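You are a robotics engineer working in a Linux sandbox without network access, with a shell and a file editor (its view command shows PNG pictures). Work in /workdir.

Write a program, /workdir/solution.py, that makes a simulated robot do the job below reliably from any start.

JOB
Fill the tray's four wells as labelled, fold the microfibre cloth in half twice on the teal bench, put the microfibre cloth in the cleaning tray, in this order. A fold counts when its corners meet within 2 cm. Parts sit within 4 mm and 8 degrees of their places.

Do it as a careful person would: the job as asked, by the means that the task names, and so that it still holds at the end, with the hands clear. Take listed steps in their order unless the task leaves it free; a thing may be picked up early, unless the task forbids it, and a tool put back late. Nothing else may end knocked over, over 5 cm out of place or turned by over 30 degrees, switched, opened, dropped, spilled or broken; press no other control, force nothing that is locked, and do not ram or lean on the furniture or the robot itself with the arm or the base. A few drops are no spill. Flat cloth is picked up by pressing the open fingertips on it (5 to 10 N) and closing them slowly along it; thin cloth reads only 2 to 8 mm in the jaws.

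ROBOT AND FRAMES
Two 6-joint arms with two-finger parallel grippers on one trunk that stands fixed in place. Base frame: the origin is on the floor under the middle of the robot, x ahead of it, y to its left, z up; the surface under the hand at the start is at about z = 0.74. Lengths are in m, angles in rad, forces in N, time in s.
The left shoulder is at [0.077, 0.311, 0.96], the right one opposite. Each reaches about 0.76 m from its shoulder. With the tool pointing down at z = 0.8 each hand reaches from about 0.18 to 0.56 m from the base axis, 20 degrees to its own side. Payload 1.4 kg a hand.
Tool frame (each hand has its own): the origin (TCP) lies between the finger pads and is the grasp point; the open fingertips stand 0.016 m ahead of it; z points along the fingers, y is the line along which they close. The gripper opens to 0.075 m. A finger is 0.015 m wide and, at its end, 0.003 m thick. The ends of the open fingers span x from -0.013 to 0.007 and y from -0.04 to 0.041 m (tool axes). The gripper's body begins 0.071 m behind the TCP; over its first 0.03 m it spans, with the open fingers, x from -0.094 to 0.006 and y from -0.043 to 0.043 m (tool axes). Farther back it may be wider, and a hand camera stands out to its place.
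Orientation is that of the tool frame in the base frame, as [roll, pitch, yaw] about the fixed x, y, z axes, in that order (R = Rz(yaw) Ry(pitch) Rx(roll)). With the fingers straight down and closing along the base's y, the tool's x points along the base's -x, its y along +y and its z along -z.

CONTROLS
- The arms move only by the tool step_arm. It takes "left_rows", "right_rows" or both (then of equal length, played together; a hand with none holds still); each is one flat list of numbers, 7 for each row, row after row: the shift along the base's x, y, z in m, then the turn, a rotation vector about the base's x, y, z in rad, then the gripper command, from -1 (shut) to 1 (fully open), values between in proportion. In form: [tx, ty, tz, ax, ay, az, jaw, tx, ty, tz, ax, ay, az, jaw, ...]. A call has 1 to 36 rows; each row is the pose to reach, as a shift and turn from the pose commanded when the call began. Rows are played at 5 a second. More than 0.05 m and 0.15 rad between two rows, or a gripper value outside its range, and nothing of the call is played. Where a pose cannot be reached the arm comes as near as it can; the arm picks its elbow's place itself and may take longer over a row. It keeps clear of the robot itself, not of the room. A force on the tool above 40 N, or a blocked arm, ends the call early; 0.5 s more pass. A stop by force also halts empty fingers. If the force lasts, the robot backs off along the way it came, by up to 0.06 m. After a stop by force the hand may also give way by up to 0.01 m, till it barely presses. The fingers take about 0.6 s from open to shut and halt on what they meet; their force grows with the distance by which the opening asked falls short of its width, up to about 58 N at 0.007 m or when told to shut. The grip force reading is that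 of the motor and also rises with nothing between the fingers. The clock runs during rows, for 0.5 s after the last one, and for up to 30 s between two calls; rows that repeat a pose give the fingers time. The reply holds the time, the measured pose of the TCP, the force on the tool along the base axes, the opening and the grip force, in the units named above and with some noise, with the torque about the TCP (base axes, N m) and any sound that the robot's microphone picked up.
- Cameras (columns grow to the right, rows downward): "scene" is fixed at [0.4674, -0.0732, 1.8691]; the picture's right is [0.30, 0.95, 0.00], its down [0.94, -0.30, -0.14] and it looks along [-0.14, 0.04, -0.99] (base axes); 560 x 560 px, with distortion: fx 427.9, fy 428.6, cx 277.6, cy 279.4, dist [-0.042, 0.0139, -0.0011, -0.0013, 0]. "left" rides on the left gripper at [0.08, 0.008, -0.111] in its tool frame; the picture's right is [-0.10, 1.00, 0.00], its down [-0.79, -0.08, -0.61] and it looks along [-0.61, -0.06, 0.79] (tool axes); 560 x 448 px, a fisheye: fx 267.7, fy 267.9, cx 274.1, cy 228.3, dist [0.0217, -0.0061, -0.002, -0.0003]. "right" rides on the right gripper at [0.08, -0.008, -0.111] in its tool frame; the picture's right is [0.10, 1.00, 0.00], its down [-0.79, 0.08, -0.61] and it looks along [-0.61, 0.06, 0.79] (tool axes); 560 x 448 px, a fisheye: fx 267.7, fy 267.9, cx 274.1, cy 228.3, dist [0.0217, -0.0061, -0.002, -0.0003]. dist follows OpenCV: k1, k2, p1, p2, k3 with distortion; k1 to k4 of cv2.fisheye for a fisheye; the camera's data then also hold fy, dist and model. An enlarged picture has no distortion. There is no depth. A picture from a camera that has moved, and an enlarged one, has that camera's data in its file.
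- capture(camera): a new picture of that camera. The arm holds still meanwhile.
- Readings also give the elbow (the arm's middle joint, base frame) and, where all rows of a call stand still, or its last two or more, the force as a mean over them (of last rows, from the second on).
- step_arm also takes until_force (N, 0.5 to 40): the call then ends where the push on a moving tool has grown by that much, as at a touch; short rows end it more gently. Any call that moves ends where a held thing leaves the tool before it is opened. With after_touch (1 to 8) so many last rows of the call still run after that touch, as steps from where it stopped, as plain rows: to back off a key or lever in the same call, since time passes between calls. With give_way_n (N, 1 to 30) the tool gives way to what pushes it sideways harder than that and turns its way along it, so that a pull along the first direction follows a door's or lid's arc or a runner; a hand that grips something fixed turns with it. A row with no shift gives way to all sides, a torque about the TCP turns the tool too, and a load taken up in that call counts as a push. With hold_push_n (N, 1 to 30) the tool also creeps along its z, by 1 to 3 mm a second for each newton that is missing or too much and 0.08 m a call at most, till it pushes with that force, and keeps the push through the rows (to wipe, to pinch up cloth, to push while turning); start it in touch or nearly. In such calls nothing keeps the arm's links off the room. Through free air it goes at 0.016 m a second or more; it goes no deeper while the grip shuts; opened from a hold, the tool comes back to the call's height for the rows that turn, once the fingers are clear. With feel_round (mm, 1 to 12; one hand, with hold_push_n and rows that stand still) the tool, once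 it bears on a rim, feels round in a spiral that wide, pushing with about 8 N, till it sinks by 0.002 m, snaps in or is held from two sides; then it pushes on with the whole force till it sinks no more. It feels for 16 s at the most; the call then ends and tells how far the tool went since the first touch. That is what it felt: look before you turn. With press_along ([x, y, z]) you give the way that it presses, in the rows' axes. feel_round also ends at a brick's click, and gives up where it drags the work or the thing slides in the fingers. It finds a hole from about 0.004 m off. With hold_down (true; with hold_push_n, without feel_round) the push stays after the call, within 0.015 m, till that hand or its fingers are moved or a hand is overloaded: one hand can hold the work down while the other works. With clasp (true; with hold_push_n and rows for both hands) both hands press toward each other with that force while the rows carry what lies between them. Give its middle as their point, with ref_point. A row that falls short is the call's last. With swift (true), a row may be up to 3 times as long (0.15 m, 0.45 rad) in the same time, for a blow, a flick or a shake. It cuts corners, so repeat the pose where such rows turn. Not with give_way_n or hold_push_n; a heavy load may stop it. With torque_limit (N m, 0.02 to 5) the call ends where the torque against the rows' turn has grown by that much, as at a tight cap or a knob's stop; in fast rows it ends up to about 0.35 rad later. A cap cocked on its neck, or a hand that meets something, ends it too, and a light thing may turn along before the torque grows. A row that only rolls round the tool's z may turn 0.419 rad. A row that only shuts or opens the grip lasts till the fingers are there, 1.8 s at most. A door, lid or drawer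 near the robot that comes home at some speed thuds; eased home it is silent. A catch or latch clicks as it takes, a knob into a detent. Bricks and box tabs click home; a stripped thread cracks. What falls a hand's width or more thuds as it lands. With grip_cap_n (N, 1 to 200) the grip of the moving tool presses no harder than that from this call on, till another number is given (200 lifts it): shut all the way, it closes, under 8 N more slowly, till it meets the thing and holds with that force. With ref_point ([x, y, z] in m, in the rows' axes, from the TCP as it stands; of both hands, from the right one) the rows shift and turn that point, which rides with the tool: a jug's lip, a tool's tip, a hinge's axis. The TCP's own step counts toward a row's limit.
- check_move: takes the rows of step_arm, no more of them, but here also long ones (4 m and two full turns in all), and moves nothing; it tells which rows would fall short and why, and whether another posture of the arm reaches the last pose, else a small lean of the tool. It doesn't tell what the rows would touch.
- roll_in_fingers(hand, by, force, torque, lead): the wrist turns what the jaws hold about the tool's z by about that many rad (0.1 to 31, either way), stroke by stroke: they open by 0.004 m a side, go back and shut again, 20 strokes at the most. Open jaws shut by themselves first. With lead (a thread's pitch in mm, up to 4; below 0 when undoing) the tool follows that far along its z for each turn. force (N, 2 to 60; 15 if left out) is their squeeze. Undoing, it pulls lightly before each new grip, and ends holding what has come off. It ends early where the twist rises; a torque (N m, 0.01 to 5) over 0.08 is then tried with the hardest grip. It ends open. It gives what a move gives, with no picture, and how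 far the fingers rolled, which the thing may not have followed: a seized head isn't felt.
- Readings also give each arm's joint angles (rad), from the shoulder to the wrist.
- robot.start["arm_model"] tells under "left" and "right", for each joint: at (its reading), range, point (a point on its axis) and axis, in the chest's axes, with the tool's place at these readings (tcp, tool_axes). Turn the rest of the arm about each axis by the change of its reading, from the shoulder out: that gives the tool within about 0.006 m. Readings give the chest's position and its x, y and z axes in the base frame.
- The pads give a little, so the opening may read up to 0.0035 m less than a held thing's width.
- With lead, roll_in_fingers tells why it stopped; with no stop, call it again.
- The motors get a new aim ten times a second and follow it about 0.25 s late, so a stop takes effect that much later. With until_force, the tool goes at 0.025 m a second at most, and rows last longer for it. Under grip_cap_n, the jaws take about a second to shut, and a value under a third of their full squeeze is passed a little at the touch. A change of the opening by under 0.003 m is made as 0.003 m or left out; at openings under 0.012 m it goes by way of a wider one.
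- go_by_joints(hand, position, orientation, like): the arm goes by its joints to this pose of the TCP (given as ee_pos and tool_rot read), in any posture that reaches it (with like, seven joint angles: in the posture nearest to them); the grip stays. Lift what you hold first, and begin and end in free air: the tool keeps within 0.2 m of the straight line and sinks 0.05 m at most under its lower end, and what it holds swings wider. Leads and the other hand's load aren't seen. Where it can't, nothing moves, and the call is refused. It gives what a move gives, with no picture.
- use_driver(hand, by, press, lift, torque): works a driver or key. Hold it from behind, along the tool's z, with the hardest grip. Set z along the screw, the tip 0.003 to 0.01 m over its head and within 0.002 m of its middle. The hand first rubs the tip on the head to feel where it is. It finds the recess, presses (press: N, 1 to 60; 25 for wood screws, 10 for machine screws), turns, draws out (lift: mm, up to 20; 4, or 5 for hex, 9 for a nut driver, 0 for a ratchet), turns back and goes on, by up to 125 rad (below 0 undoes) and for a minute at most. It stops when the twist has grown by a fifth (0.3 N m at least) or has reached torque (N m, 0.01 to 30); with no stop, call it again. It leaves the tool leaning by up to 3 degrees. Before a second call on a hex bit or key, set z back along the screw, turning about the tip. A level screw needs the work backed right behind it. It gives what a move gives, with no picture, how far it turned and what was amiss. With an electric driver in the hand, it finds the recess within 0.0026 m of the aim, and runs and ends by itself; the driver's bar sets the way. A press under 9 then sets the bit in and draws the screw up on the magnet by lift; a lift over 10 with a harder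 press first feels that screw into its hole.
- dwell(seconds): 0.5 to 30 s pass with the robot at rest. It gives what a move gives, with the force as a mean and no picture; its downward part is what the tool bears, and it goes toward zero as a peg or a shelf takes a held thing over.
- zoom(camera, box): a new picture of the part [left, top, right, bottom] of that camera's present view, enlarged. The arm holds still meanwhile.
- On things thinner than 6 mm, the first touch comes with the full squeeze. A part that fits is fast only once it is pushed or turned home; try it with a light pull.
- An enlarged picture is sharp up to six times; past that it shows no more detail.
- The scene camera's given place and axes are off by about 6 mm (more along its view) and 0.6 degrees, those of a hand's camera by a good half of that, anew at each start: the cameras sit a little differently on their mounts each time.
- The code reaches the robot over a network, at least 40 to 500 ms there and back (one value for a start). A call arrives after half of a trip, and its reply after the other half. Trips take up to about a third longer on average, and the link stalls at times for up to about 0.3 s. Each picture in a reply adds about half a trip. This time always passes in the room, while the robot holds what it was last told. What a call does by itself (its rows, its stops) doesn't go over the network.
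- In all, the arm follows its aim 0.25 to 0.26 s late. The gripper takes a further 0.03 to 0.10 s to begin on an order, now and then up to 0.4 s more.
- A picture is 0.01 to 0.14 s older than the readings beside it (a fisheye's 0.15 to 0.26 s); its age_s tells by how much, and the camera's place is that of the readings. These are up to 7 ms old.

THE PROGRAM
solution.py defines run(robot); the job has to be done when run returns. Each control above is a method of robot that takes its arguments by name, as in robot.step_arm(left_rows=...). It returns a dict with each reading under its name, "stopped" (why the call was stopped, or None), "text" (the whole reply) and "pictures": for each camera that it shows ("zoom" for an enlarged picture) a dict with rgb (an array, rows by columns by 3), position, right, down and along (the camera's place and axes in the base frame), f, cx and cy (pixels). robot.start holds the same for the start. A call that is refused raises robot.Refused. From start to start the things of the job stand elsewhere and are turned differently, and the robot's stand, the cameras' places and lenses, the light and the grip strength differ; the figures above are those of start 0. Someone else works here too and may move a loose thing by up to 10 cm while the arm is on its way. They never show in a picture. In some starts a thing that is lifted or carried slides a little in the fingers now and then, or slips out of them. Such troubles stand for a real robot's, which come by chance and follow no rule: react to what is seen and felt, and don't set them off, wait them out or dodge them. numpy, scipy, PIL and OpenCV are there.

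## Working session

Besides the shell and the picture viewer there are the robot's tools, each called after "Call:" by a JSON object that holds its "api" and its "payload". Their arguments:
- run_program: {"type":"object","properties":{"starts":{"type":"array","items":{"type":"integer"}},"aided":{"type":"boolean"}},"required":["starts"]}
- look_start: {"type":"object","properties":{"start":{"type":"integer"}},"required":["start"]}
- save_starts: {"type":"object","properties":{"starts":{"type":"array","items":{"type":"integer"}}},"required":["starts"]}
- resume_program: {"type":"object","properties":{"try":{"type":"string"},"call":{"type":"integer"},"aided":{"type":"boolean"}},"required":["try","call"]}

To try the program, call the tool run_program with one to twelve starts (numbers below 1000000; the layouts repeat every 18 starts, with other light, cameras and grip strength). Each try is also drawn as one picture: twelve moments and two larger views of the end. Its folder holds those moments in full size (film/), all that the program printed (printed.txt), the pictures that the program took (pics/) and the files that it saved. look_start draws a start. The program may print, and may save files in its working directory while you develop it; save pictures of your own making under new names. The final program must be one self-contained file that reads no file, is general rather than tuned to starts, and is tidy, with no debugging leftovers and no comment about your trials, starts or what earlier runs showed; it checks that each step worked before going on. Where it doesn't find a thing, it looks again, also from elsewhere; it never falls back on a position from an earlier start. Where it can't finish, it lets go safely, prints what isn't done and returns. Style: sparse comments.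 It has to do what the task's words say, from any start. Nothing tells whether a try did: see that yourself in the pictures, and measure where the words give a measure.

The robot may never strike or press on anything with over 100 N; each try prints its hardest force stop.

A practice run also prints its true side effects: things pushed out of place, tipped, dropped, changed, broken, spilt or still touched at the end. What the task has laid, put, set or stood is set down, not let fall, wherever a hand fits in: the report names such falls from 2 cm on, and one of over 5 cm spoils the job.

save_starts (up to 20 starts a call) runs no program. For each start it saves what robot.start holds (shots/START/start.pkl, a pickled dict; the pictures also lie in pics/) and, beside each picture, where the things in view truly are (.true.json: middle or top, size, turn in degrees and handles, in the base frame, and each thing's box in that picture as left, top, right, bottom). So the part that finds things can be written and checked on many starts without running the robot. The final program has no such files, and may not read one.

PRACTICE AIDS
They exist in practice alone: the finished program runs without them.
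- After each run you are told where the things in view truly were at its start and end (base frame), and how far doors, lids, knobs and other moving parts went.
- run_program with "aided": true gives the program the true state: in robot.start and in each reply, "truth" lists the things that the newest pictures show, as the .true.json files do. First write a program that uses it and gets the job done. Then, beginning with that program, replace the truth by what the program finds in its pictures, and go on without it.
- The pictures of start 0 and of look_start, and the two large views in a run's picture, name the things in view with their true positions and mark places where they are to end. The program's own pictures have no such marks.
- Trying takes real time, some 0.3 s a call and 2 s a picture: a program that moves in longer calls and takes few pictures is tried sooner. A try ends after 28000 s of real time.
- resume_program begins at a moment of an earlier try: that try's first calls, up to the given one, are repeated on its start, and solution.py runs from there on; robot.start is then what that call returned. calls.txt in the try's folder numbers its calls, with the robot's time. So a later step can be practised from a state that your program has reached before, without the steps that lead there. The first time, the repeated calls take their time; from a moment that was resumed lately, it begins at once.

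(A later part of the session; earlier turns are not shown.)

View /workdir/tmp/m.png

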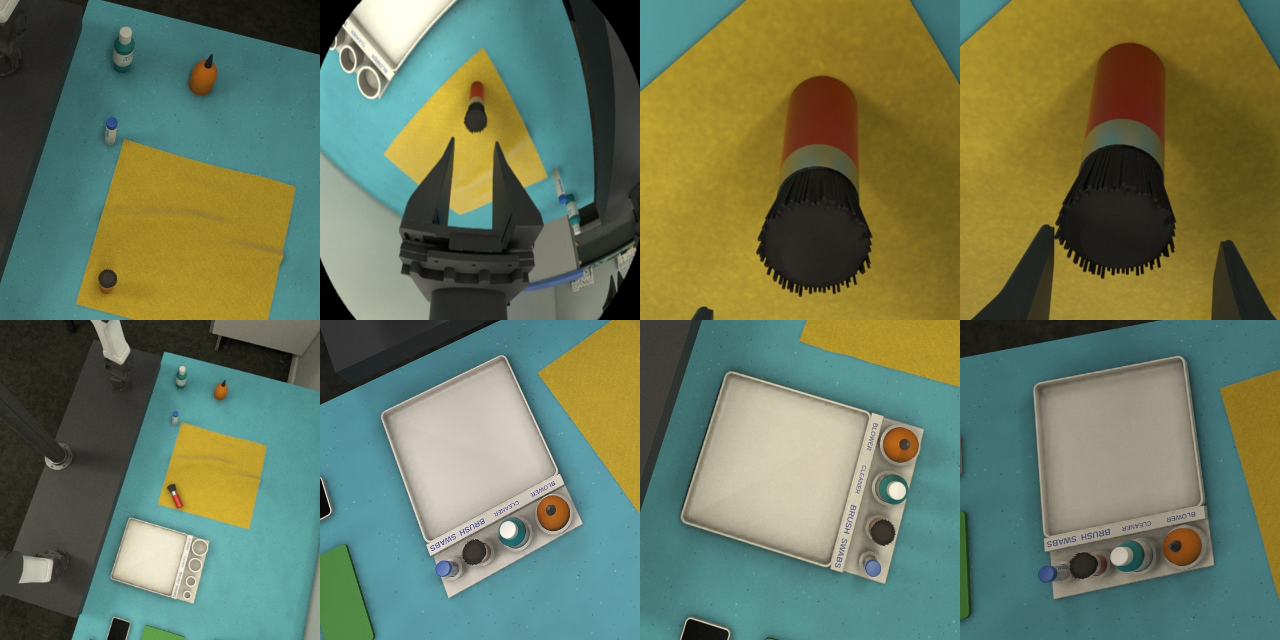

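```bash
cd /workdir; wc -l src/*.py exp*.py harness.py; cat src/50_room.py
```

```text
   143 src/10_base.py
   192 src/20_cam.py
   452 src/30_arm.py
   155 src/40_fit.py
   141 src/45_things.py
   108 src/50_room.py
   401 src/55_wells.py
    52 src/60_sheet.py
    80 src/70_fold.py
   506 exp.py
   225 exp2.py
   140 exp3.py
   193 exp4.py
    49 exp5.py
    42 exp6.py
    39 harness.py
  2918 total
# ---------------------------------------------------------------- the room

def hand_points(jaw):
    """Points on the hand's surface, in tool axes."""
    z = np.linspace(0.017, -0.06, 9)
    front = np.interp(z, [-0.06, -0.035, 0.017], [-0.094, -0.05, -0.004])
    thick = np.interp(z, [-0.06, -0.01, 0.017], [0.025, 0.0065, 0.0035])
    fingers = [np.c_[0.008 + (front - 0.008) * share, side * (jaw / 2 + face * thick), z]
               for side in (-1, 1) for face in (0, 1) for share in np.linspace(0, 1, 5)]
    body = [[x, y, -0.068] for x in np.linspace(-0.095, 0.007, 7) for y in np.linspace(-0.045, 0.045, 6)]
    wrist = [[-0.044, 0, z] + r * circle(10) for z, r in ((-0.1, 0.03), (-0.13, 0.03), (-0.16, 0.03), (-0.2, 0.045))]
    camera = [[0.087 + x, y, -0.121 + z] for x in (-0.013, 0.013) for y in (-0.02, 0, 0.02) for z in (-0.013, 0.013)]
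    return np.vstack([*fingers, body, *wrist, camera, np.linspace([-0.016, 0, -0.13], [0.075, 0, -0.12], 6)])


def platform_distance(points):
    return np.maximum(points[..., 0] - 0.165, np.maximum(np.abs(points[..., 1]) - 0.44, points[..., 2] - 0.885))


class Room:
    """What is known of the bench and of what is on it."""

    def __init__(self, rig):
        self.rig, self.things, self.tray = rig, the_things(), None
        view = rig.scene
        labels = ndimage.label(ndimage.binary_opening(teal(view.rgb), iterations=2))[0]
        sizes = np.bincount(labels.ravel())
        pixels = np.argwhere((labels > 0) & (sizes[labels] > 0.2 * sizes[1:].max()))[::3, ::-1]
        self.sides = ConvexHull(view.ground(pixels)[:, :2]).equations

    def margin(self, points):
        """How far points lie inside the bench's edges."""
        return -(points[..., :2] @ self.sides[:, :2].T + self.sides[:, 2]).max(-1)

    def floor(self, points):
        z = np.where(self.tray.distance(points * [1, 1, 0] + BENCH * UP) < 0, BENCH + Tray.FLOOR, BENCH)
        return np.where((self.margin(points) > -0.005) & (points[:, 1] > self.tray.p[1] - 0.21), z, np.nan)

    def placed(self, but=None):
        return [thing for thing in self.things if thing.foot is not None and thing is not but]

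    def clearance(self, points, but=None):
        gaps = [thing.distance(points).min() for thing in self.placed(but)]
        return min(*gaps, self.tray.distance(points).min(), platform_distance(points).min())

    def hand_clearance(self, poses, but=None):
        points = np.vstack([p + hand_points(jaw) @ R.T for p, R, jaw in poses])
        return self.clearance(points, but) if points[:, 2].min() > BENCH - 0.002 else -1.0

    def set_tray(self, tray):
        self.tray = tray
        for thing in self.things:
            if thing.stowed:
                thing.foot = tray.place(Tray.WELLS[thing.well]) - Tray.DEPTH * UP

    def find_tray(self):
        for _ in range(3):
            self.rig.park(*self.rig.arms)
            for tray in [self.tray] * (self.tray is not None) + tray_guesses(self.rig.overhead())[:4]:
                if self.margin(tray.p) > 0 and tray.fit(self.rig.overhead(tray.bounds(0.01)), self.placed(), 0.012):
                    return self.set_tray(tray)
        raise Trouble('the tray is not to be seen')

    def find(self, things):
        """Look for things from above: where they were, then all over the bench."""
        for thing in things:
            if thing.foot is not None and self.tray.distance(thing.foot) < 0.01 and self.in_well(thing):
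                thing.stowed, thing.axis = True, UP
                self.set_tray(self.tray)
        things = [thing for thing in things if not thing.stowed]
        known = [thing.bounds(0.03) for thing in things if thing.foot is not None]
        square = 0.2 * np.array([[1, 1, 0], [1, -1, 0], [-1, 1, 0], [-1, -1, 0]])
        areas = [[x, y, BENCH] + square for y in (0.33, 0, -0.33) for x in (0.36, 0.66)]
        if known:
            areas.insert(0, np.vstack(known))
        best = {thing: (0.0, None, UP) for thing in things}
        for area in areas:
            missing = [thing for thing in things if best[thing][0] < 0.75]
            if missing:
                view = self.rig.overhead(area)
            for thing in missing:
                best[thing] = max([best[thing], *thing.guesses(view, self.floor)], key=lambda guess: guess[0])
        for thing in things:
            _, thing.foot, thing.axis = best[thing]

    def in_well(self, thing):
        """Whether the scene camera shows a thing in its well."""
        there = copy.copy(thing)
        there.foot, there.axis = self.tray.place(Tray.WELLS[thing.well]) - Tray.DEPTH * UP, UP
        seat, spans = there.foot, shifts(0.004, X, Y)
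        return there.fit(self.rig.overhead(there.bounds(0.02)), spans, spans, sunk=True) and norm(there.foot - seat) < 0.004

    def free_spots(self, thing):
        """Flat, free places that both hands reach, the best first."""
        grid = np.array([[x, y, BENCH] for x in np.arange(0.3, 0.53, 0.015) for y in np.arange(-0.14, 0.2, 0.015)])
        view = self.rig.overhead(grid)
        patches = view.project(grid[:, None] + np.vstack([r * circle(12) for r in (0.008, 0.018, 0.028, 0.036)]))
        shade = sample(cv2.GaussianBlur(np.log(view.rgb[..., 1].astype(np.float32) + 8), (0, 0), 3), patches)
        bare, cloth = (sample(mask.astype(np.float32), patches).mean(1) for mask in (teal(view.rgb), yellow(view.rgb)))
        far = np.max([norm((grid - arm.shoulder)[:, :2]) for arm in self.rig.arms], axis=0)
        costs = 3 * np.ptp(shade, axis=1) * (cloth > 0.5) + 0.1 * (cloth > 0.5) + 4 * np.maximum(far - 0.47, 0) + 0.3 * far
        fit = [i for i in np.argsort(costs) if (max(bare[i], cloth[i]) > 0.95 or norm(thing.middle() - grid[i]) < 0.06)
               and self.margin(grid[i]) > 0.045 and self.clearance(grid[i:i + 1] + 0.01 * UP, thing) > 0.075]
        spots = []
        for i in fit:
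            if all(norm(grid[i] - spot) > 0.04 for spot in spots):
                spots.append(grid[i] + LAYER * cloth[i] * UP)
        return spots[:4]
```

```bash
cd /workdir; cat src/10_base.py src/30_arm.py
```

```text
"""Fill the tray's wells, fold the cloth twice and lay it in the tray.

The scene camera maps the specks in the bench top. The hand cameras find themselves
on that map, which gives each arm's joint errors; all moves are planned in true poses.
"""
import copy
import re

import cv2
import numpy as np
from scipy import ndimage
from scipy.optimize import least_squares
from scipy.spatial import ConvexHull, cKDTree
from scipy.spatial.transform import Rotation

BENCH = 0.74
UP = np.array([0.0, 0.0, 1.0])
DOWN = np.diag([-1.0, 1.0, -1.0])
OPEN = 0.075
TIP = 0.016
JOINTS = [0, 1, 3, 4, 5, 6]


class Trouble(Exception):
    """A step that did not work."""


class OutOfReach(Trouble):
    """A move that the arm cannot make."""


# ---------------------------------------------------------------- geometry

def rot(v):
    return cv2.Rodrigues(np.asarray(v, float))[0]


def rotvec(R):
    return Rotation.from_matrix(R).as_rotvec()


def nearest_rotation(M):
    u, _, v = np.linalg.svd(np.asarray(M, float))
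    return u @ v


def norm(v):
    return np.linalg.norm(v, axis=-1)


def unit(v):
    v = np.asarray(v, float)
    return v / (norm(v)[..., None] + 1e-12)


def wrap(a):
    return (a + np.pi) % (2 * np.pi) - np.pi


def heading(a):
    return np.array([np.cos(a), np.sin(a), 0.0])


def bearing(v):
    return np.arctan2(v[1], v[0])


def at(p, z):
    return np.array([p[0], p[1], z])


def tool(yaw, tilt=0.0):
    """Fingers down, leaning by tilt toward the heading yaw, closing across it."""
    return rot([0, 0, yaw]) @ rot([0, -tilt, 0]) @ DOWN


def yaw_tilt(R):
    yaw = bearing(np.cross(R[:, 1], UP))
    return yaw, np.arctan2(R[:, 2] @ heading(yaw), -R[2, 2])


def skew(v):
    return np.cross(np.eye(3), np.asarray(v)[..., None, :])


def line(a, b, step=0.025, turn=0.1, rows=1):
    """Poses (position, rotation, opening) from after a up to b."""
    w = rotvec(b[1] @ a[1].T)
    n = int(max(rows, np.ceil(norm(b[0] - a[0]) / step), np.ceil(norm(w) / turn)))
    return [(a[0] + (b[0] - a[0]) * s, rot(w * s) @ a[1], a[2] + (b[2] - a[2]) * s)
            for s in np.arange(1, n + 1) / n]


def route(poses, **pace):
    return [p for a, b in zip(poses, poses[1:]) for p in line(a, b, **pace)]


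class Chain:
    """Kinematics of one arm."""

    def __init__(self, model, chest):
        self.q0 = np.array(model['at'])[JOINTS]
        self.limits = np.array(model['range'])[JOINTS]
        self.points = np.array(model['point'])[JOINTS] + chest
        self.axes = unit(np.array(model['axis'])[JOINTS])
        self.p0 = np.array(model['tcp']) + chest
        self.R0 = nearest_rotation(np.array(model['tool_axes']).T)

    def frames(self, q):
        R, t, points, axes = np.eye(3), np.zeros(3), [], []
        for point, axis, angle in zip(self.points, self.axes, q - self.q0):
            points.append(R @ point + t)
            axes.append(R @ axis)
            R = R @ rot(axis * angle)
            t = points[-1] - R @ point
        return R @ self.p0 + t, R @ self.R0, np.array(points), np.array(axes)

    def pose(self, q):
        return self.frames(q)[:2]

    def solve(self, p, R, q):
        """Joint angles for a pose, and how far they miss it."""
        for _ in range(30):
            now, turned, points, axes = self.frames(q)
            miss = np.r_[p - now, 0.2 * rotvec(R @ turned.T)]
            if np.abs(miss).max() < 3e-5:
                break
            J = np.vstack([np.cross(axes, now - points).T, 0.2 * axes.T])
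            step = np.linalg.solve(J.T @ J + 1e-5 * np.eye(6), J.T @ miss)
            q = q + step * min(1.0, 0.4 / np.abs(step).max())
            q[2] = max(q[2], 0.3)
        return q, norm(miss)

    def load(self, q):
        """Rough gravity torque on each joint."""
        p, _, points, axes = self.frames(q)
        centres = [points[0], (points[1] + points[2]) / 2, (points[2] + points[3]) / 2,
                   points[4], points[5], 0.7 * points[5] + 0.3 * p]
        masses = np.array([0.0, 1.2, 0.9, 0.4, 0.35, 0.7])
        levers = np.triu(np.ones((6, 6)))[..., None] * (np.array(centres) - points[:, None])
        return (axes * np.cross(masses @ levers, -9.8 * UP)).sum(1)


# ---------------------------------------------------------------- arms

# An arm's errors: joint offsets, sag under load and backlash, the camera's seat, and the
# tool's shift in the middle of its work space, where the readings are nearly right.
ERROR_MEAN = np.r_[0, -0.005, 0, 0, 0, 0, 0, 0.0007, 0, 0.0073, 0.007, 0,
                   -0.003, -0.0017, -0.0004, -0.0008, -0.003, -0.0018, np.zeros(9)]
ERROR_SPREAD = np.r_[0.008, 0.01, 0.01, 0.065, 0.05, 0.06, 1e-5, 0.0005, 0.0007, 0.003, 0.005, 0.003,
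                     np.full(6, 0.001), np.full(3, 0.0006), np.full(3, 0.005), np.full(3, 0.0012)]
SCENE_SPREAD = np.array([0.006, 0.006, 0.012, 0.01, 0.01, 0.01])
WOBBLE = np.diag(np.repeat([0.0006, 0.0025], 3) ** 2)
FRICTION = np.array([0.008, 0.024, 0.021, 0.021, 0.019, 0.015])
JERK = np.array([0.001, 0.0015, 0.004, 0.001, 0.001, 0.001])
STIFFNESS = np.array([80.0, 80.0, 80.0, 10.0, 10.0, 10.0])
FINGER_APEX = np.array([0.0058, 0.0395, 0.0160])


class Arm:
    def __init__(self, name, start):
        self.name, self.side = name, 1 if name == 'left' else -1
        self.chain = Chain(start['arm_model'][name], np.array(start['chest position']))
        self.shoulder = self.chain.points[0]
        self.read(start)
        middle = self.chain.solve(np.array([0.4, 0.3 * self.side, 0.85]), DOWN, self.q)[0]
        self.middle = middle, np.array([np.ones(6), self.chain.load(middle), np.zeros(6)])
        self.fixes = []
        self.adopt(ERROR_MEAN)
        self.aim, self.jaw = self.q.copy(), self.opening
        self.friction, self.droop = FRICTION, np.zeros(6)
        self.plain = View(start['pictures'][name])
        p, R = self.chain.pose(self.q)
        self.mount = R.T @ (self.plain.p - p), R.T @ self.plain.R

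    def read(self, reply):
        p = np.array(reply[self.name + '_ee_pos'])
        R = Rotation.from_euler('xyz', reply[self.name + '_tool_rot']).as_matrix()
        q = np.array(reply[self.name + '_joint angles'])[JOINTS]
        exact, miss = self.chain.solve(p, R, q)
        self.q = exact if miss < 1e-3 and np.abs(exact - q).max() < 0.01 else q
        self.opening = reply[self.name + '_opening']
        self.grip = reply[self.name + '_grasp_force']
        self.force = np.array(reply[self.name + '_ft_force'])

    def adopt(self, errors):
        self.errors, self.shift = errors, np.zeros(3)
        p, _, self.middle_gradient = self.model(*self.middle)
        self.shift = self.chain.pose(self.middle[0])[0] - p + errors[24:]

    def edge(self):
        """Where each joint stands in its friction's dead band, from -1 to 1."""
        return np.clip((self.aim - self.q - self.droop) / self.friction, -1, 1)

    def lag(self):
        """How far the tool trails its aim, beyond what friction and droop explain."""
        return norm(self.chain.pose(self.aim - self.droop - self.edge() * self.friction)[0] - self.chain.pose(self.q)[0])

    def terms(self):
        return np.array([np.ones(6), self.chain.load(self.q), self.edge()])

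    def model(self, q, terms):
        """The tool's true pose at these readings, and its gradient by the joints' errors."""
        p, R, points, axes = self.chain.frames(q + (terms * self.errors[:18].reshape(3, 6)).sum(0))
        J = np.vstack([np.cross(axes, p - points).T, axes.T])
        return p + self.shift, R, np.hstack([J * term for term in terms])

    def pose(self):
        return self.model(self.q, self.terms())[:2]

    def state(self):
        return (*self.pose(), self.jaw)

    def camera(self, p, R):
        return p + R @ (self.mount[0] + self.errors[18:21]), R @ rot(self.errors[21:24]) @ self.mount[1]

    def view_from(self, p, R):
        self.plain.p, self.plain.R = self.camera(p, R)
        return self.plain

    def joints(self, p, R, near=None):
        """Readings at which the tool truly has this pose, or None."""
        if near is None:
            swing = self.side * -bearing(p - self.shoulder)
            roll = wrap(yaw_tilt(R)[0] - bearing(p - self.shoulder))
            near = np.array([swing, 0.8, 1.2, 1.0, 1.57, self.side * roll])
        q, miss = self.chain.solve(p - self.shift, R, near + self.errors[:6])
        q = q - self.errors[:6] - self.errors[6:12] * self.chain.load(q)
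        room = np.minimum(q - self.chain.limits[:, 0], self.chain.limits[:, 1] - q)
        return q if miss < 5e-4 and room.min() > 0.02 and q[2] > 0.38 else None

    def misfit(self, fix):
        """How far a camera fix lies from the error model, and the model's gradient."""
        p, R, J = self.model(fix['q'], fix['terms'])
        J[:3] -= self.middle_gradient[:3]
        cp, cR = self.camera(p, R)
        turn = fix['pose'][1] @ cR.T
        miss = np.r_[fix['pose'][0] + turn @ (p - cp) - p, rotvec(turn)]
        seat = np.block([[R, skew(cp - p) @ R], [np.zeros((3, 3)), R]])
        return miss, np.hstack([J, seat, np.eye(6)[:, :3]])

    def strain(self, force, spot=np.zeros(3)):
        """The lead of the joints that makes a spot of the tool push with this force."""
        p, R, points, axes = self.chain.frames(self.q)
        return np.cross(axes, p + R @ spot - points) @ force / STIFFNESS

    def aims(self, path):
        """Joint aims for a path: each joint is led by its friction."""
        q, led, way, out = self.q, self.q, self.edge(), []
        for p, R, jaw in path:
            target = self.joints(p, R, q)
            if target is None:
                raise OutOfReach(f'the {self.name} hand cannot reach {np.round(p, 2)}')
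            moves = np.abs(target - led) > 0.0015
            way, led = np.where(moves, np.sign(target - led), way), np.where(moves, target, led)
            aim = target + self.droop + way * (self.friction - self.errors[12:18])
            out.append((np.clip(aim, self.chain.limits[:, 0] + 0.002, self.chain.limits[:, 1] - 0.002), jaw))
            q = target
        return out

    def nudge(self, p, R):
        """The aim for a small correction, by the joints that make it most surely."""
        now, turned, J = self.model(self.q, self.terms())
        weights = np.array([1.0, 1.0, 0.5, 0.05, 0.05, 0.05])
        miss, J = np.r_[p - now, rotvec(R @ turned.T)] * weights, J[:, :6] * weights[:, None]
        edge, options = self.edge(), []
        for chosen in np.ndindex(2, 2, 2, 2, 2, 2):
            moving, step = np.array(chosen, bool), np.zeros(6)
            A = J[:, moving]
            step[moving] = np.linalg.solve(A.T @ A + 1e-4 * np.eye(A.shape[1]), A.T @ miss)
            doubt = moving * norm(J.T) * (JERK + 0.03 * self.friction * (1 - edge * np.sign(step)))
            options.append((norm(np.r_[miss - J @ step, doubt]), step))
        step = min(options, key=lambda option: option[0])[1]
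        slack = np.sign(step) - edge * (step != 0)
        return self.aim + step + slack * (0.95 * self.friction - self.errors[12:18])


def finger_shift(view, mount):
    """Shift and roll of the camera's seat that put the open fingertips where they are seen."""
    p, R = mount
    centre = FINGER_APEX * [1, 0, 1]
    across = np.array([0.0, 1.0, 0.0])
    sight = unit((centre - p) * [1, 0, 1])
    back = np.cross(across, sight)
    back *= -np.sign(back[2])
    view.p, view.R = p, R
    span, found = np.arange(-0.012, 0.012, 0.0001), []
    grey = cv2.GaussianBlur(view.rgb.astype(np.float32).mean(2), (0, 0), 0.6)
    for side in (-1, 1):
        grid = centre + (side * FINGER_APEX[1] + span)[None, :, None] * across + span[:, None, None] * back
        patch = sample(grey, view.project(grid))
        dark, light = np.percentile(patch[-30:], 10), np.median(patch[:120])
        labels = ndimage.label(patch < (dark + light) / 2)[0]
        finger = labels == np.bincount(labels[-1], minlength=2)[1:].argmax() + 1
        rows = np.nonzero(finger.sum(1) >= 10)[0]
        if light < 1.5 * dark + 8 or len(rows) < 50 or rows[0] < 30:
            return None
        y, x = np.nonzero(finger[rows[0]:rows[0] + 30])
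        if not 700 < len(x) < 1500:
            return None
        found.append([side * FINGER_APEX[1] + span[0] + 0.0001 * x.mean(), span[0] + 0.0001 * (rows[0] + y.mean())])
    (y0, h0), (y1, h1) = found
    scale = 2 * FINGER_APEX[1] / (y1 - y0)
    seen = centre + (y0 + y1) / 2 * across + ((h0 + h1) / 2 - 0.0017) * back
    roll = rot(np.cross(unit((y1 - y0) * across + (h1 - h0) * back), across))
    return np.r_[centre - scale * roll @ (seen - p) - p, rotvec(roll)]


class Rig:
    """The robot, moved and read in true poses."""

    def __init__(self, robot):
        self.robot = robot
        self.left, self.right = self.arms = [Arm(name, robot.start) for name in ('left', 'right')]
        self.scene = View(robot.start['pictures']['scene'])
        self.map = SpeckMap(self.scene)
        self.calibrated = False

    @staticmethod
    def _steps(aims):
        """Rows of joint aims, split until each is short enough for the robot."""
        def split(a, b):
            for arm in aims:
                (p0, R0), (p1, R1) = arm.chain.pose(a[arm][0]), arm.chain.pose(b[arm][0])
                if norm(p1 - p0) > 0.047 or norm(rotvec(R1 @ R0.T)) > 0.143:
                    middle = {arm: ((a[arm][0] + b[arm][0]) / 2, b[arm][1]) for arm in aims}
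                    return split(a, middle) + split(middle, b)
            return [b]

        steps = [{arm: (arm.aim, arm.jaw) for arm in aims}]
        for i in range(max(len(a) for a in aims.values())):
            steps += split(steps[-1], {arm: a[min(i, len(a) - 1)] for arm, a in aims.items()})
        return steps[1:]

    @staticmethod
    def _rows(steps):
        rows = {}
        for arm in steps[0]:
            p0, R0 = arm.chain.pose(arm.aim)
            poses = [(*arm.chain.pose(step[arm][0]), step[arm][1]) for step in steps]
            rows[arm.name + '_rows'] = [float(v) for p, R, jaw in poses for v in
                                        (*(p - p0), *rotvec(R @ R0.T), np.clip(2 * jaw / OPEN - 1, -1, 1))]
        return rows

    def send(self, aims, free=True, **options):
        """Play joint aims; returns why the robot stopped, if it did."""
        steps = self._steps(aims)
        for chunk in np.array_split(np.array(steps), -(-len(steps) // 36)):
            reply = self.robot.step_arm(**self._rows(chunk), **options)
            stop = reply['stopped']
            short = dict(re.findall(r'(left|right) hand out of reach[^:]*: rows? (\d+)', reply['text']))
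            for arm in self.arms:
                before = arm.q
                arm.read(reply)
                if arm in aims and short and not stop:
                    arm.aim, arm.jaw = chunk[min(map(int, short.values())) - 1][arm]
                    if arm.name in short:
                        arm.aim = arm.q + arm.droop + np.clip(arm.aim - arm.q - arm.droop, -arm.friction, arm.friction)
                elif arm in aims:
                    self._track(arm, before, [step[arm] for step in chunk], stop, free and not options)
                elif stop and 'measured one' in stop and f'{arm.name} hand' in stop:
                    arm.aim = arm.q.copy()
            if stop or short:
                return stop or 'out of reach'
        held_back = [arm for arm in aims if free and arm.lag() > 0.035]
        if held_back:
            self.relax(*held_back)
            return 'it met something'
        return None

    @staticmethod
    def _track(arm, before, steps, stop, free):
        """Keep account of the commanded joints and of how far the arm droops below them."""
        start, (arm.aim, arm.jaw) = arm.aim, steps[-1]
        if stop and "row's line" in stop:
            here = arm.chain.pose(arm.q)[0]
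            ends = [start] + [step[0] for step in steps]
            dense = [a + (b - a) * s for a, b in zip(ends, ends[1:]) for s in np.linspace(0, 1, 10)]
            arm.aim = min(dense, key=lambda q: norm(arm.chain.pose(q)[0] - here))
        elif stop:
            arm.aim = arm.q.copy()
        elif free and arm.lag() < 0.035:
            lag = arm.aim - arm.q - arm.droop
            last_step = steps[-1][0] - ([start] + [s[0] for s in steps if np.any(s[0] != steps[-1][0])])[-1]
            led = (np.abs(arm.q - before) > 0.003) & (lag * last_step > 0) & (np.abs(lag) > 0.4 * arm.friction)
            change = np.where(led | (np.abs(lag) > arm.friction), 0.7 * (lag - np.sign(lag) * arm.friction), 0)
            arm.droop = np.clip(arm.droop + np.clip(change, -0.015, 0.015), -0.05, 0.05)
        if stop:
            arm.jaw = arm.opening if steps[-1][1] > arm.opening else max(steps[-1][1], 0.0)

    def allows(self, arm, path):
        """Whether the robot finds a swing to a path's start, and the path, within reach and clear of its body."""
        q, steps = None, []
        for p, R, jaw in path:
            q = arm.joints(p, R, q)
            if q is None:
                return False
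            steps += [{arm: (aim, jaw)} for aim in ([q] if steps else np.linspace(arm.aim, q, 8)[1:])]
        try:
            return 'fall short' not in self.robot.check_move(**self._rows(steps))['text']
        except self.robot.Refused:
            return True

    def play(self, paths, rest=1, **options):
        aims = {}
        for arm, path in paths.items():
            before = path[-2] if len(path) > 1 else arm.state()
            ease = [line(before, path[-1], 1, 1, 10)[i] for i in (5, 8, 9)]
            far = norm(path[-1][0] - before[0]) > 0.008 or norm(rotvec(path[-1][1] @ before[1].T)) > 0.03
            aims[arm] = arm.aims(path[:-1] + ease if far else path)
        count = max(len(a) for a in aims.values()) + rest
        return self.send({arm: a + a[-1:] * (count - len(a)) for arm, a in aims.items()}, **options)

    def move(self, arm, p=None, R=None, jaw=None, step=0.025, **options):
        now = arm.state()
        goal = [a if b is None else b for a, b in zip(now, (p, R, jaw))]
        return self.play({arm: line(now, goal, step)}, **options)

    def settle(self, goals, within=0.0007, tries=5):
        """Nudge hands onto their poses."""
        for _ in range(tries):
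            off = {arm: goal for arm, goal in goals.items() if norm((arm.pose()[0] - goal[0]) * [1, 1, 0.4]) > within
                   or norm(rotvec(goal[1] @ arm.pose()[1].T)) > 0.02 + 5 * within}
            if not off or self.send({arm: [(arm.nudge(*goal[:2]), arm.jaw)] * 2 for arm, goal in off.items()}):
                return

    def relax(self, *arms):
        """Stop pushing."""
        self.send({arm: [(arm.aim + (arm.q + arm.droop - arm.aim) * s, arm.jaw) for s in (0.5, 1, 1)] for arm in arms},
                  free=False)

    def feel_friction(self):
        """Rock all joints to find how far each lags its aim."""
        lags = []
        for way in (1, -1):
            self.send({arm: [(arm.aim + way * (2 * arm.friction + 0.04 * s), arm.jaw) for s in (0, 0.5, 0.8, 0.95, 1, 1)]
                       for arm in self.arms}, free=False)
            lags.append([arm.aim - arm.q for arm in self.arms])
        for arm, ahead, back in zip(self.arms, *lags):
            arm.friction, arm.droop = np.clip((ahead - back) / 2, 0.5 * FRICTION, 2 * FRICTION), (ahead + back) / 2

    def swing(self, goals):
        """Go by the joints through free air."""
        aims = {}
        for arm, (p, R, jaw) in goals.items():
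            q = arm.joints(p, R)
            if q is None:
                raise OutOfReach(f'the {arm.name} hand cannot reach {np.round(p, 2)}')
            q = q + arm.droop + np.sign(q - arm.q) * arm.friction
            n = max(2, int(np.abs(q - arm.aim).max() / 0.085) + 2)
            shares = np.sin(np.linspace(0, np.pi / 2, n + 1)[1:]) * 0.5 + np.arange(1, n + 1) / n * 0.5
            aims[arm] = [(arm.aim + (q - arm.aim) * s, jaw) for s in (*shares, 1, 1)]
        return self.send(aims)

    def grip(self, jaws, rows=3, rest=2, **options):
        return self.send({arm: [(arm.aim, arm.jaw + (jaw - arm.jaw) * min(1, k / rows)) for k in range(1, rows + rest + 1)]
                          for arm, jaw in jaws.items()}, **options)

    def overhead(self, points=None):
        """The scene camera's picture, or the part of it round some points."""
        if points is None:
            view = View(self.robot.capture(camera='scene')['pictures']['scene'])
        else:
            view = View(self.robot.zoom(camera='scene', box=self.scene.box(points))['pictures']['zoom'])
        view.p, view.R = self.map.p, self.map.R
        return view

    def look(self, arm, points=None, learn=True):
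        """A hand camera's picture, whole (which can also refine the arm's model) or round some points."""
        if points is None:
            view = View(self.robot.capture(camera=arm.name)['pictures'][arm.name])
        else:
            box = arm.view_from(*arm.pose()).box(points)
            view = View(self.robot.zoom(camera=arm.name, box=box)['pictures']['zoom'])
        view.p, view.R = arm.camera(*arm.pose())
        if points is None and learn:
            spread = (0.004, 0.015) if len(arm.fixes) > 2 else (0.006, 0.06)
            found = self.map.locate(view, arm.pose()[0], *spread)
            if found:
                arm.fixes.append(dict(q=arm.q, terms=arm.terms(), pose=found[0], C=found[1], follows=found[2],
                                      pivot=arm.pose()[0]))
                del arm.fixes[14:-30]
                self.fit([arm])
                view.p, view.R = arm.camera(*arm.pose())
        view.hand = (*arm.pose(), arm.opening)
        return view

    def fit(self, arms):
        """Fit the arms' errors to their fixes; until calibrated, the scene camera's pose too."""
        size = len(ERROR_MEAN)
        spread = np.r_[np.tile(ERROR_SPREAD, len(arms)), SCENE_SPREAD * (1e-4 if self.calibrated else 1)]
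        scene = np.zeros(6)
        for _ in range(2 if self.calibrated else 4):
            H = np.diag(spread ** -2.0)
            g = -H @ np.concatenate([arm.errors - ERROR_MEAN for arm in arms] + [scene])
            for i, arm in enumerate(arms):
                for fix in arm.fixes:
                    miss, J = arm.misfit(fix)
                    miss = miss + fix['follows'] @ scene
                    A = np.zeros((6, len(spread)))
                    A[:, i * size:(i + 1) * size], A[:, -6:] = J, -fix['follows']
                    W = np.linalg.inv(fix['C'] + WOBBLE)
                    if self.calibrated:
                        W /= max(1.0, miss @ W @ miss / 15)
                    H, g = H + A.T @ W @ A, g + A.T @ W @ miss
            step = np.linalg.solve(H, g)
            for i, arm in enumerate(arms):
                arm.adopt(arm.errors + step[i * size:(i + 1) * size])
            scene = scene + step[-6:]
        return scene

    def park(self, *arms):
        goals = {arm: (np.array([0.13, 0.57 * arm.side, 1.0]), tool(1.2 * arm.side, 0.3), arm.jaw) for arm in arms}
        goals = {arm: goal for arm, goal in goals.items() if norm(arm.pose()[0] - goal[0]) > 0.06}
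        if goals:
            self.rise(*goals)
            if self.swing(goals) == 'it met something':
                for arm in goals:
                    arm.aim, arm.droop = arm.q.copy(), np.zeros(6)
                self.swing(goals)

    def rise(self, *arms, height=0.93):
        """Lift hands straight up, drawing in and leaning out as far as the reach needs."""
        paths = {}
        for arm in arms:
            path = [arm.state()]
            while path[-1][0][2] < height - 0.005:
                p, R, jaw = path[-1]
                out = unit(at(p - arm.shoulder, 0))
                ways = [(p + 0.02 * UP - pull * out, rot(lean * np.cross(out, UP)) @ R, jaw)
                        for pull, lean in ((0, 0), (0, 0.04), (0.01, 0.06), (0.025, 0.08), (-0.01, -0.06))]
                way = next((w for w in ways if arm.joints(w[0], w[1]) is not None), None)
                if way is None:
                    break
                path.append(way)
            if len(path) > 1:
                paths[arm] = path[1:]
        if paths:
            self.play(paths, rest=0)

    def survey(self):
        """Add the bench's specks within reach to the map."""
        self.scene = whole = self.overhead()
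        bench = teal(whole.rgb)
        half = 0.21 * whole.f[0] / (whole.p[2] - BENCH)
        pixels = np.argwhere(bench)[::37, ::-1]
        places = whole.ground(pixels)
        pixels = pixels[(places[:, 0] < 0.9) & (np.abs(places[:, 1]) < 0.58)]
        total = len(pixels)
        while len(pixels) > 0.04 * total:
            centres = np.clip(pixels[::7], half, np.array(bench.shape[::-1]) - 1 - half)
            covered = np.abs(pixels[None] - centres[:, None]).max(2) < half - 2
            best = covered.sum(1).argmax()
            if not covered[best].any():
                break
            box = [int(v) for v in np.r_[centres[best] - half, centres[best] + half]]
            self.map.add(View(self.robot.zoom(camera='scene', box=box)['pictures']['zoom']))
            pixels = pixels[~covered[best]]

    def calibrate(self):
        """Find the arms' joint errors, the cameras' seats and the scene camera's true pose."""
        self.park(*self.arms)
        self.survey()
        seats = {arm: [] for arm in self.arms}
        stations = [(0.40, 0.33, 0.93, -0.5, 0.25), (0.55, 0.27, 0.92, 0.1, 0.55), (0.47, 0.15, 0.91, 0.5, 0.35),
                    (0.44, 0.17, 0.90, -0.9, 0.15), (0.34, 0.19, 0.91, 0.0, 0.05), (0.50, 0.20, 0.90, -0.2, 0.35),
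                    (0.48, 0.28, 0.91, -0.7, 0.35), (0.38, 0.22, 0.92, 0.3, 0.2)]
        for n, (x, y, z, yaw, tilt) in enumerate(stations):
            if n >= 5 and all(len(arm.fixes) >= 4 and len(seats[arm]) >= 2 for arm in self.arms):
                break
            self.swing({arm: (np.array([x, y * arm.side, z]), tool(yaw * arm.side, tilt), OPEN) for arm in self.arms})
            if n == 0:
                self.feel_friction()
            for arm in self.arms:
                self.look(arm)
                if len(seats[arm]) < 3:
                    p, R = arm.pose()
                    seat = finger_shift(self.look(arm, p + np.array([[0, 0.052, TIP], [0, -0.052, TIP]]) @ R.T), arm.mount)
                    if seat is not None:
                        seats[arm].append(seat)
        for arm in self.arms:
            if len(arm.fixes) < 3:
                raise Trouble(f'the {arm.name} camera does not find the bench')
            if seats[arm]:
                seat = np.median(seats[arm], axis=0)
                arm.mount = arm.mount[0] + seat[:3], rot(seat[3:]) @ arm.mount[1]
        scene = self.fit(self.arms)
        self.map.place(*moved(self.map.p, self.map.R, scene, self.map.p))
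        self.scene.p, self.scene.R = self.map.p, self.map.R
        for arm in self.arms:
            for fix in arm.fixes:
                fix['pose'] = moved(*fix['pose'], fix['follows'] @ scene, fix['pivot'])
        self.calibrated = True
```

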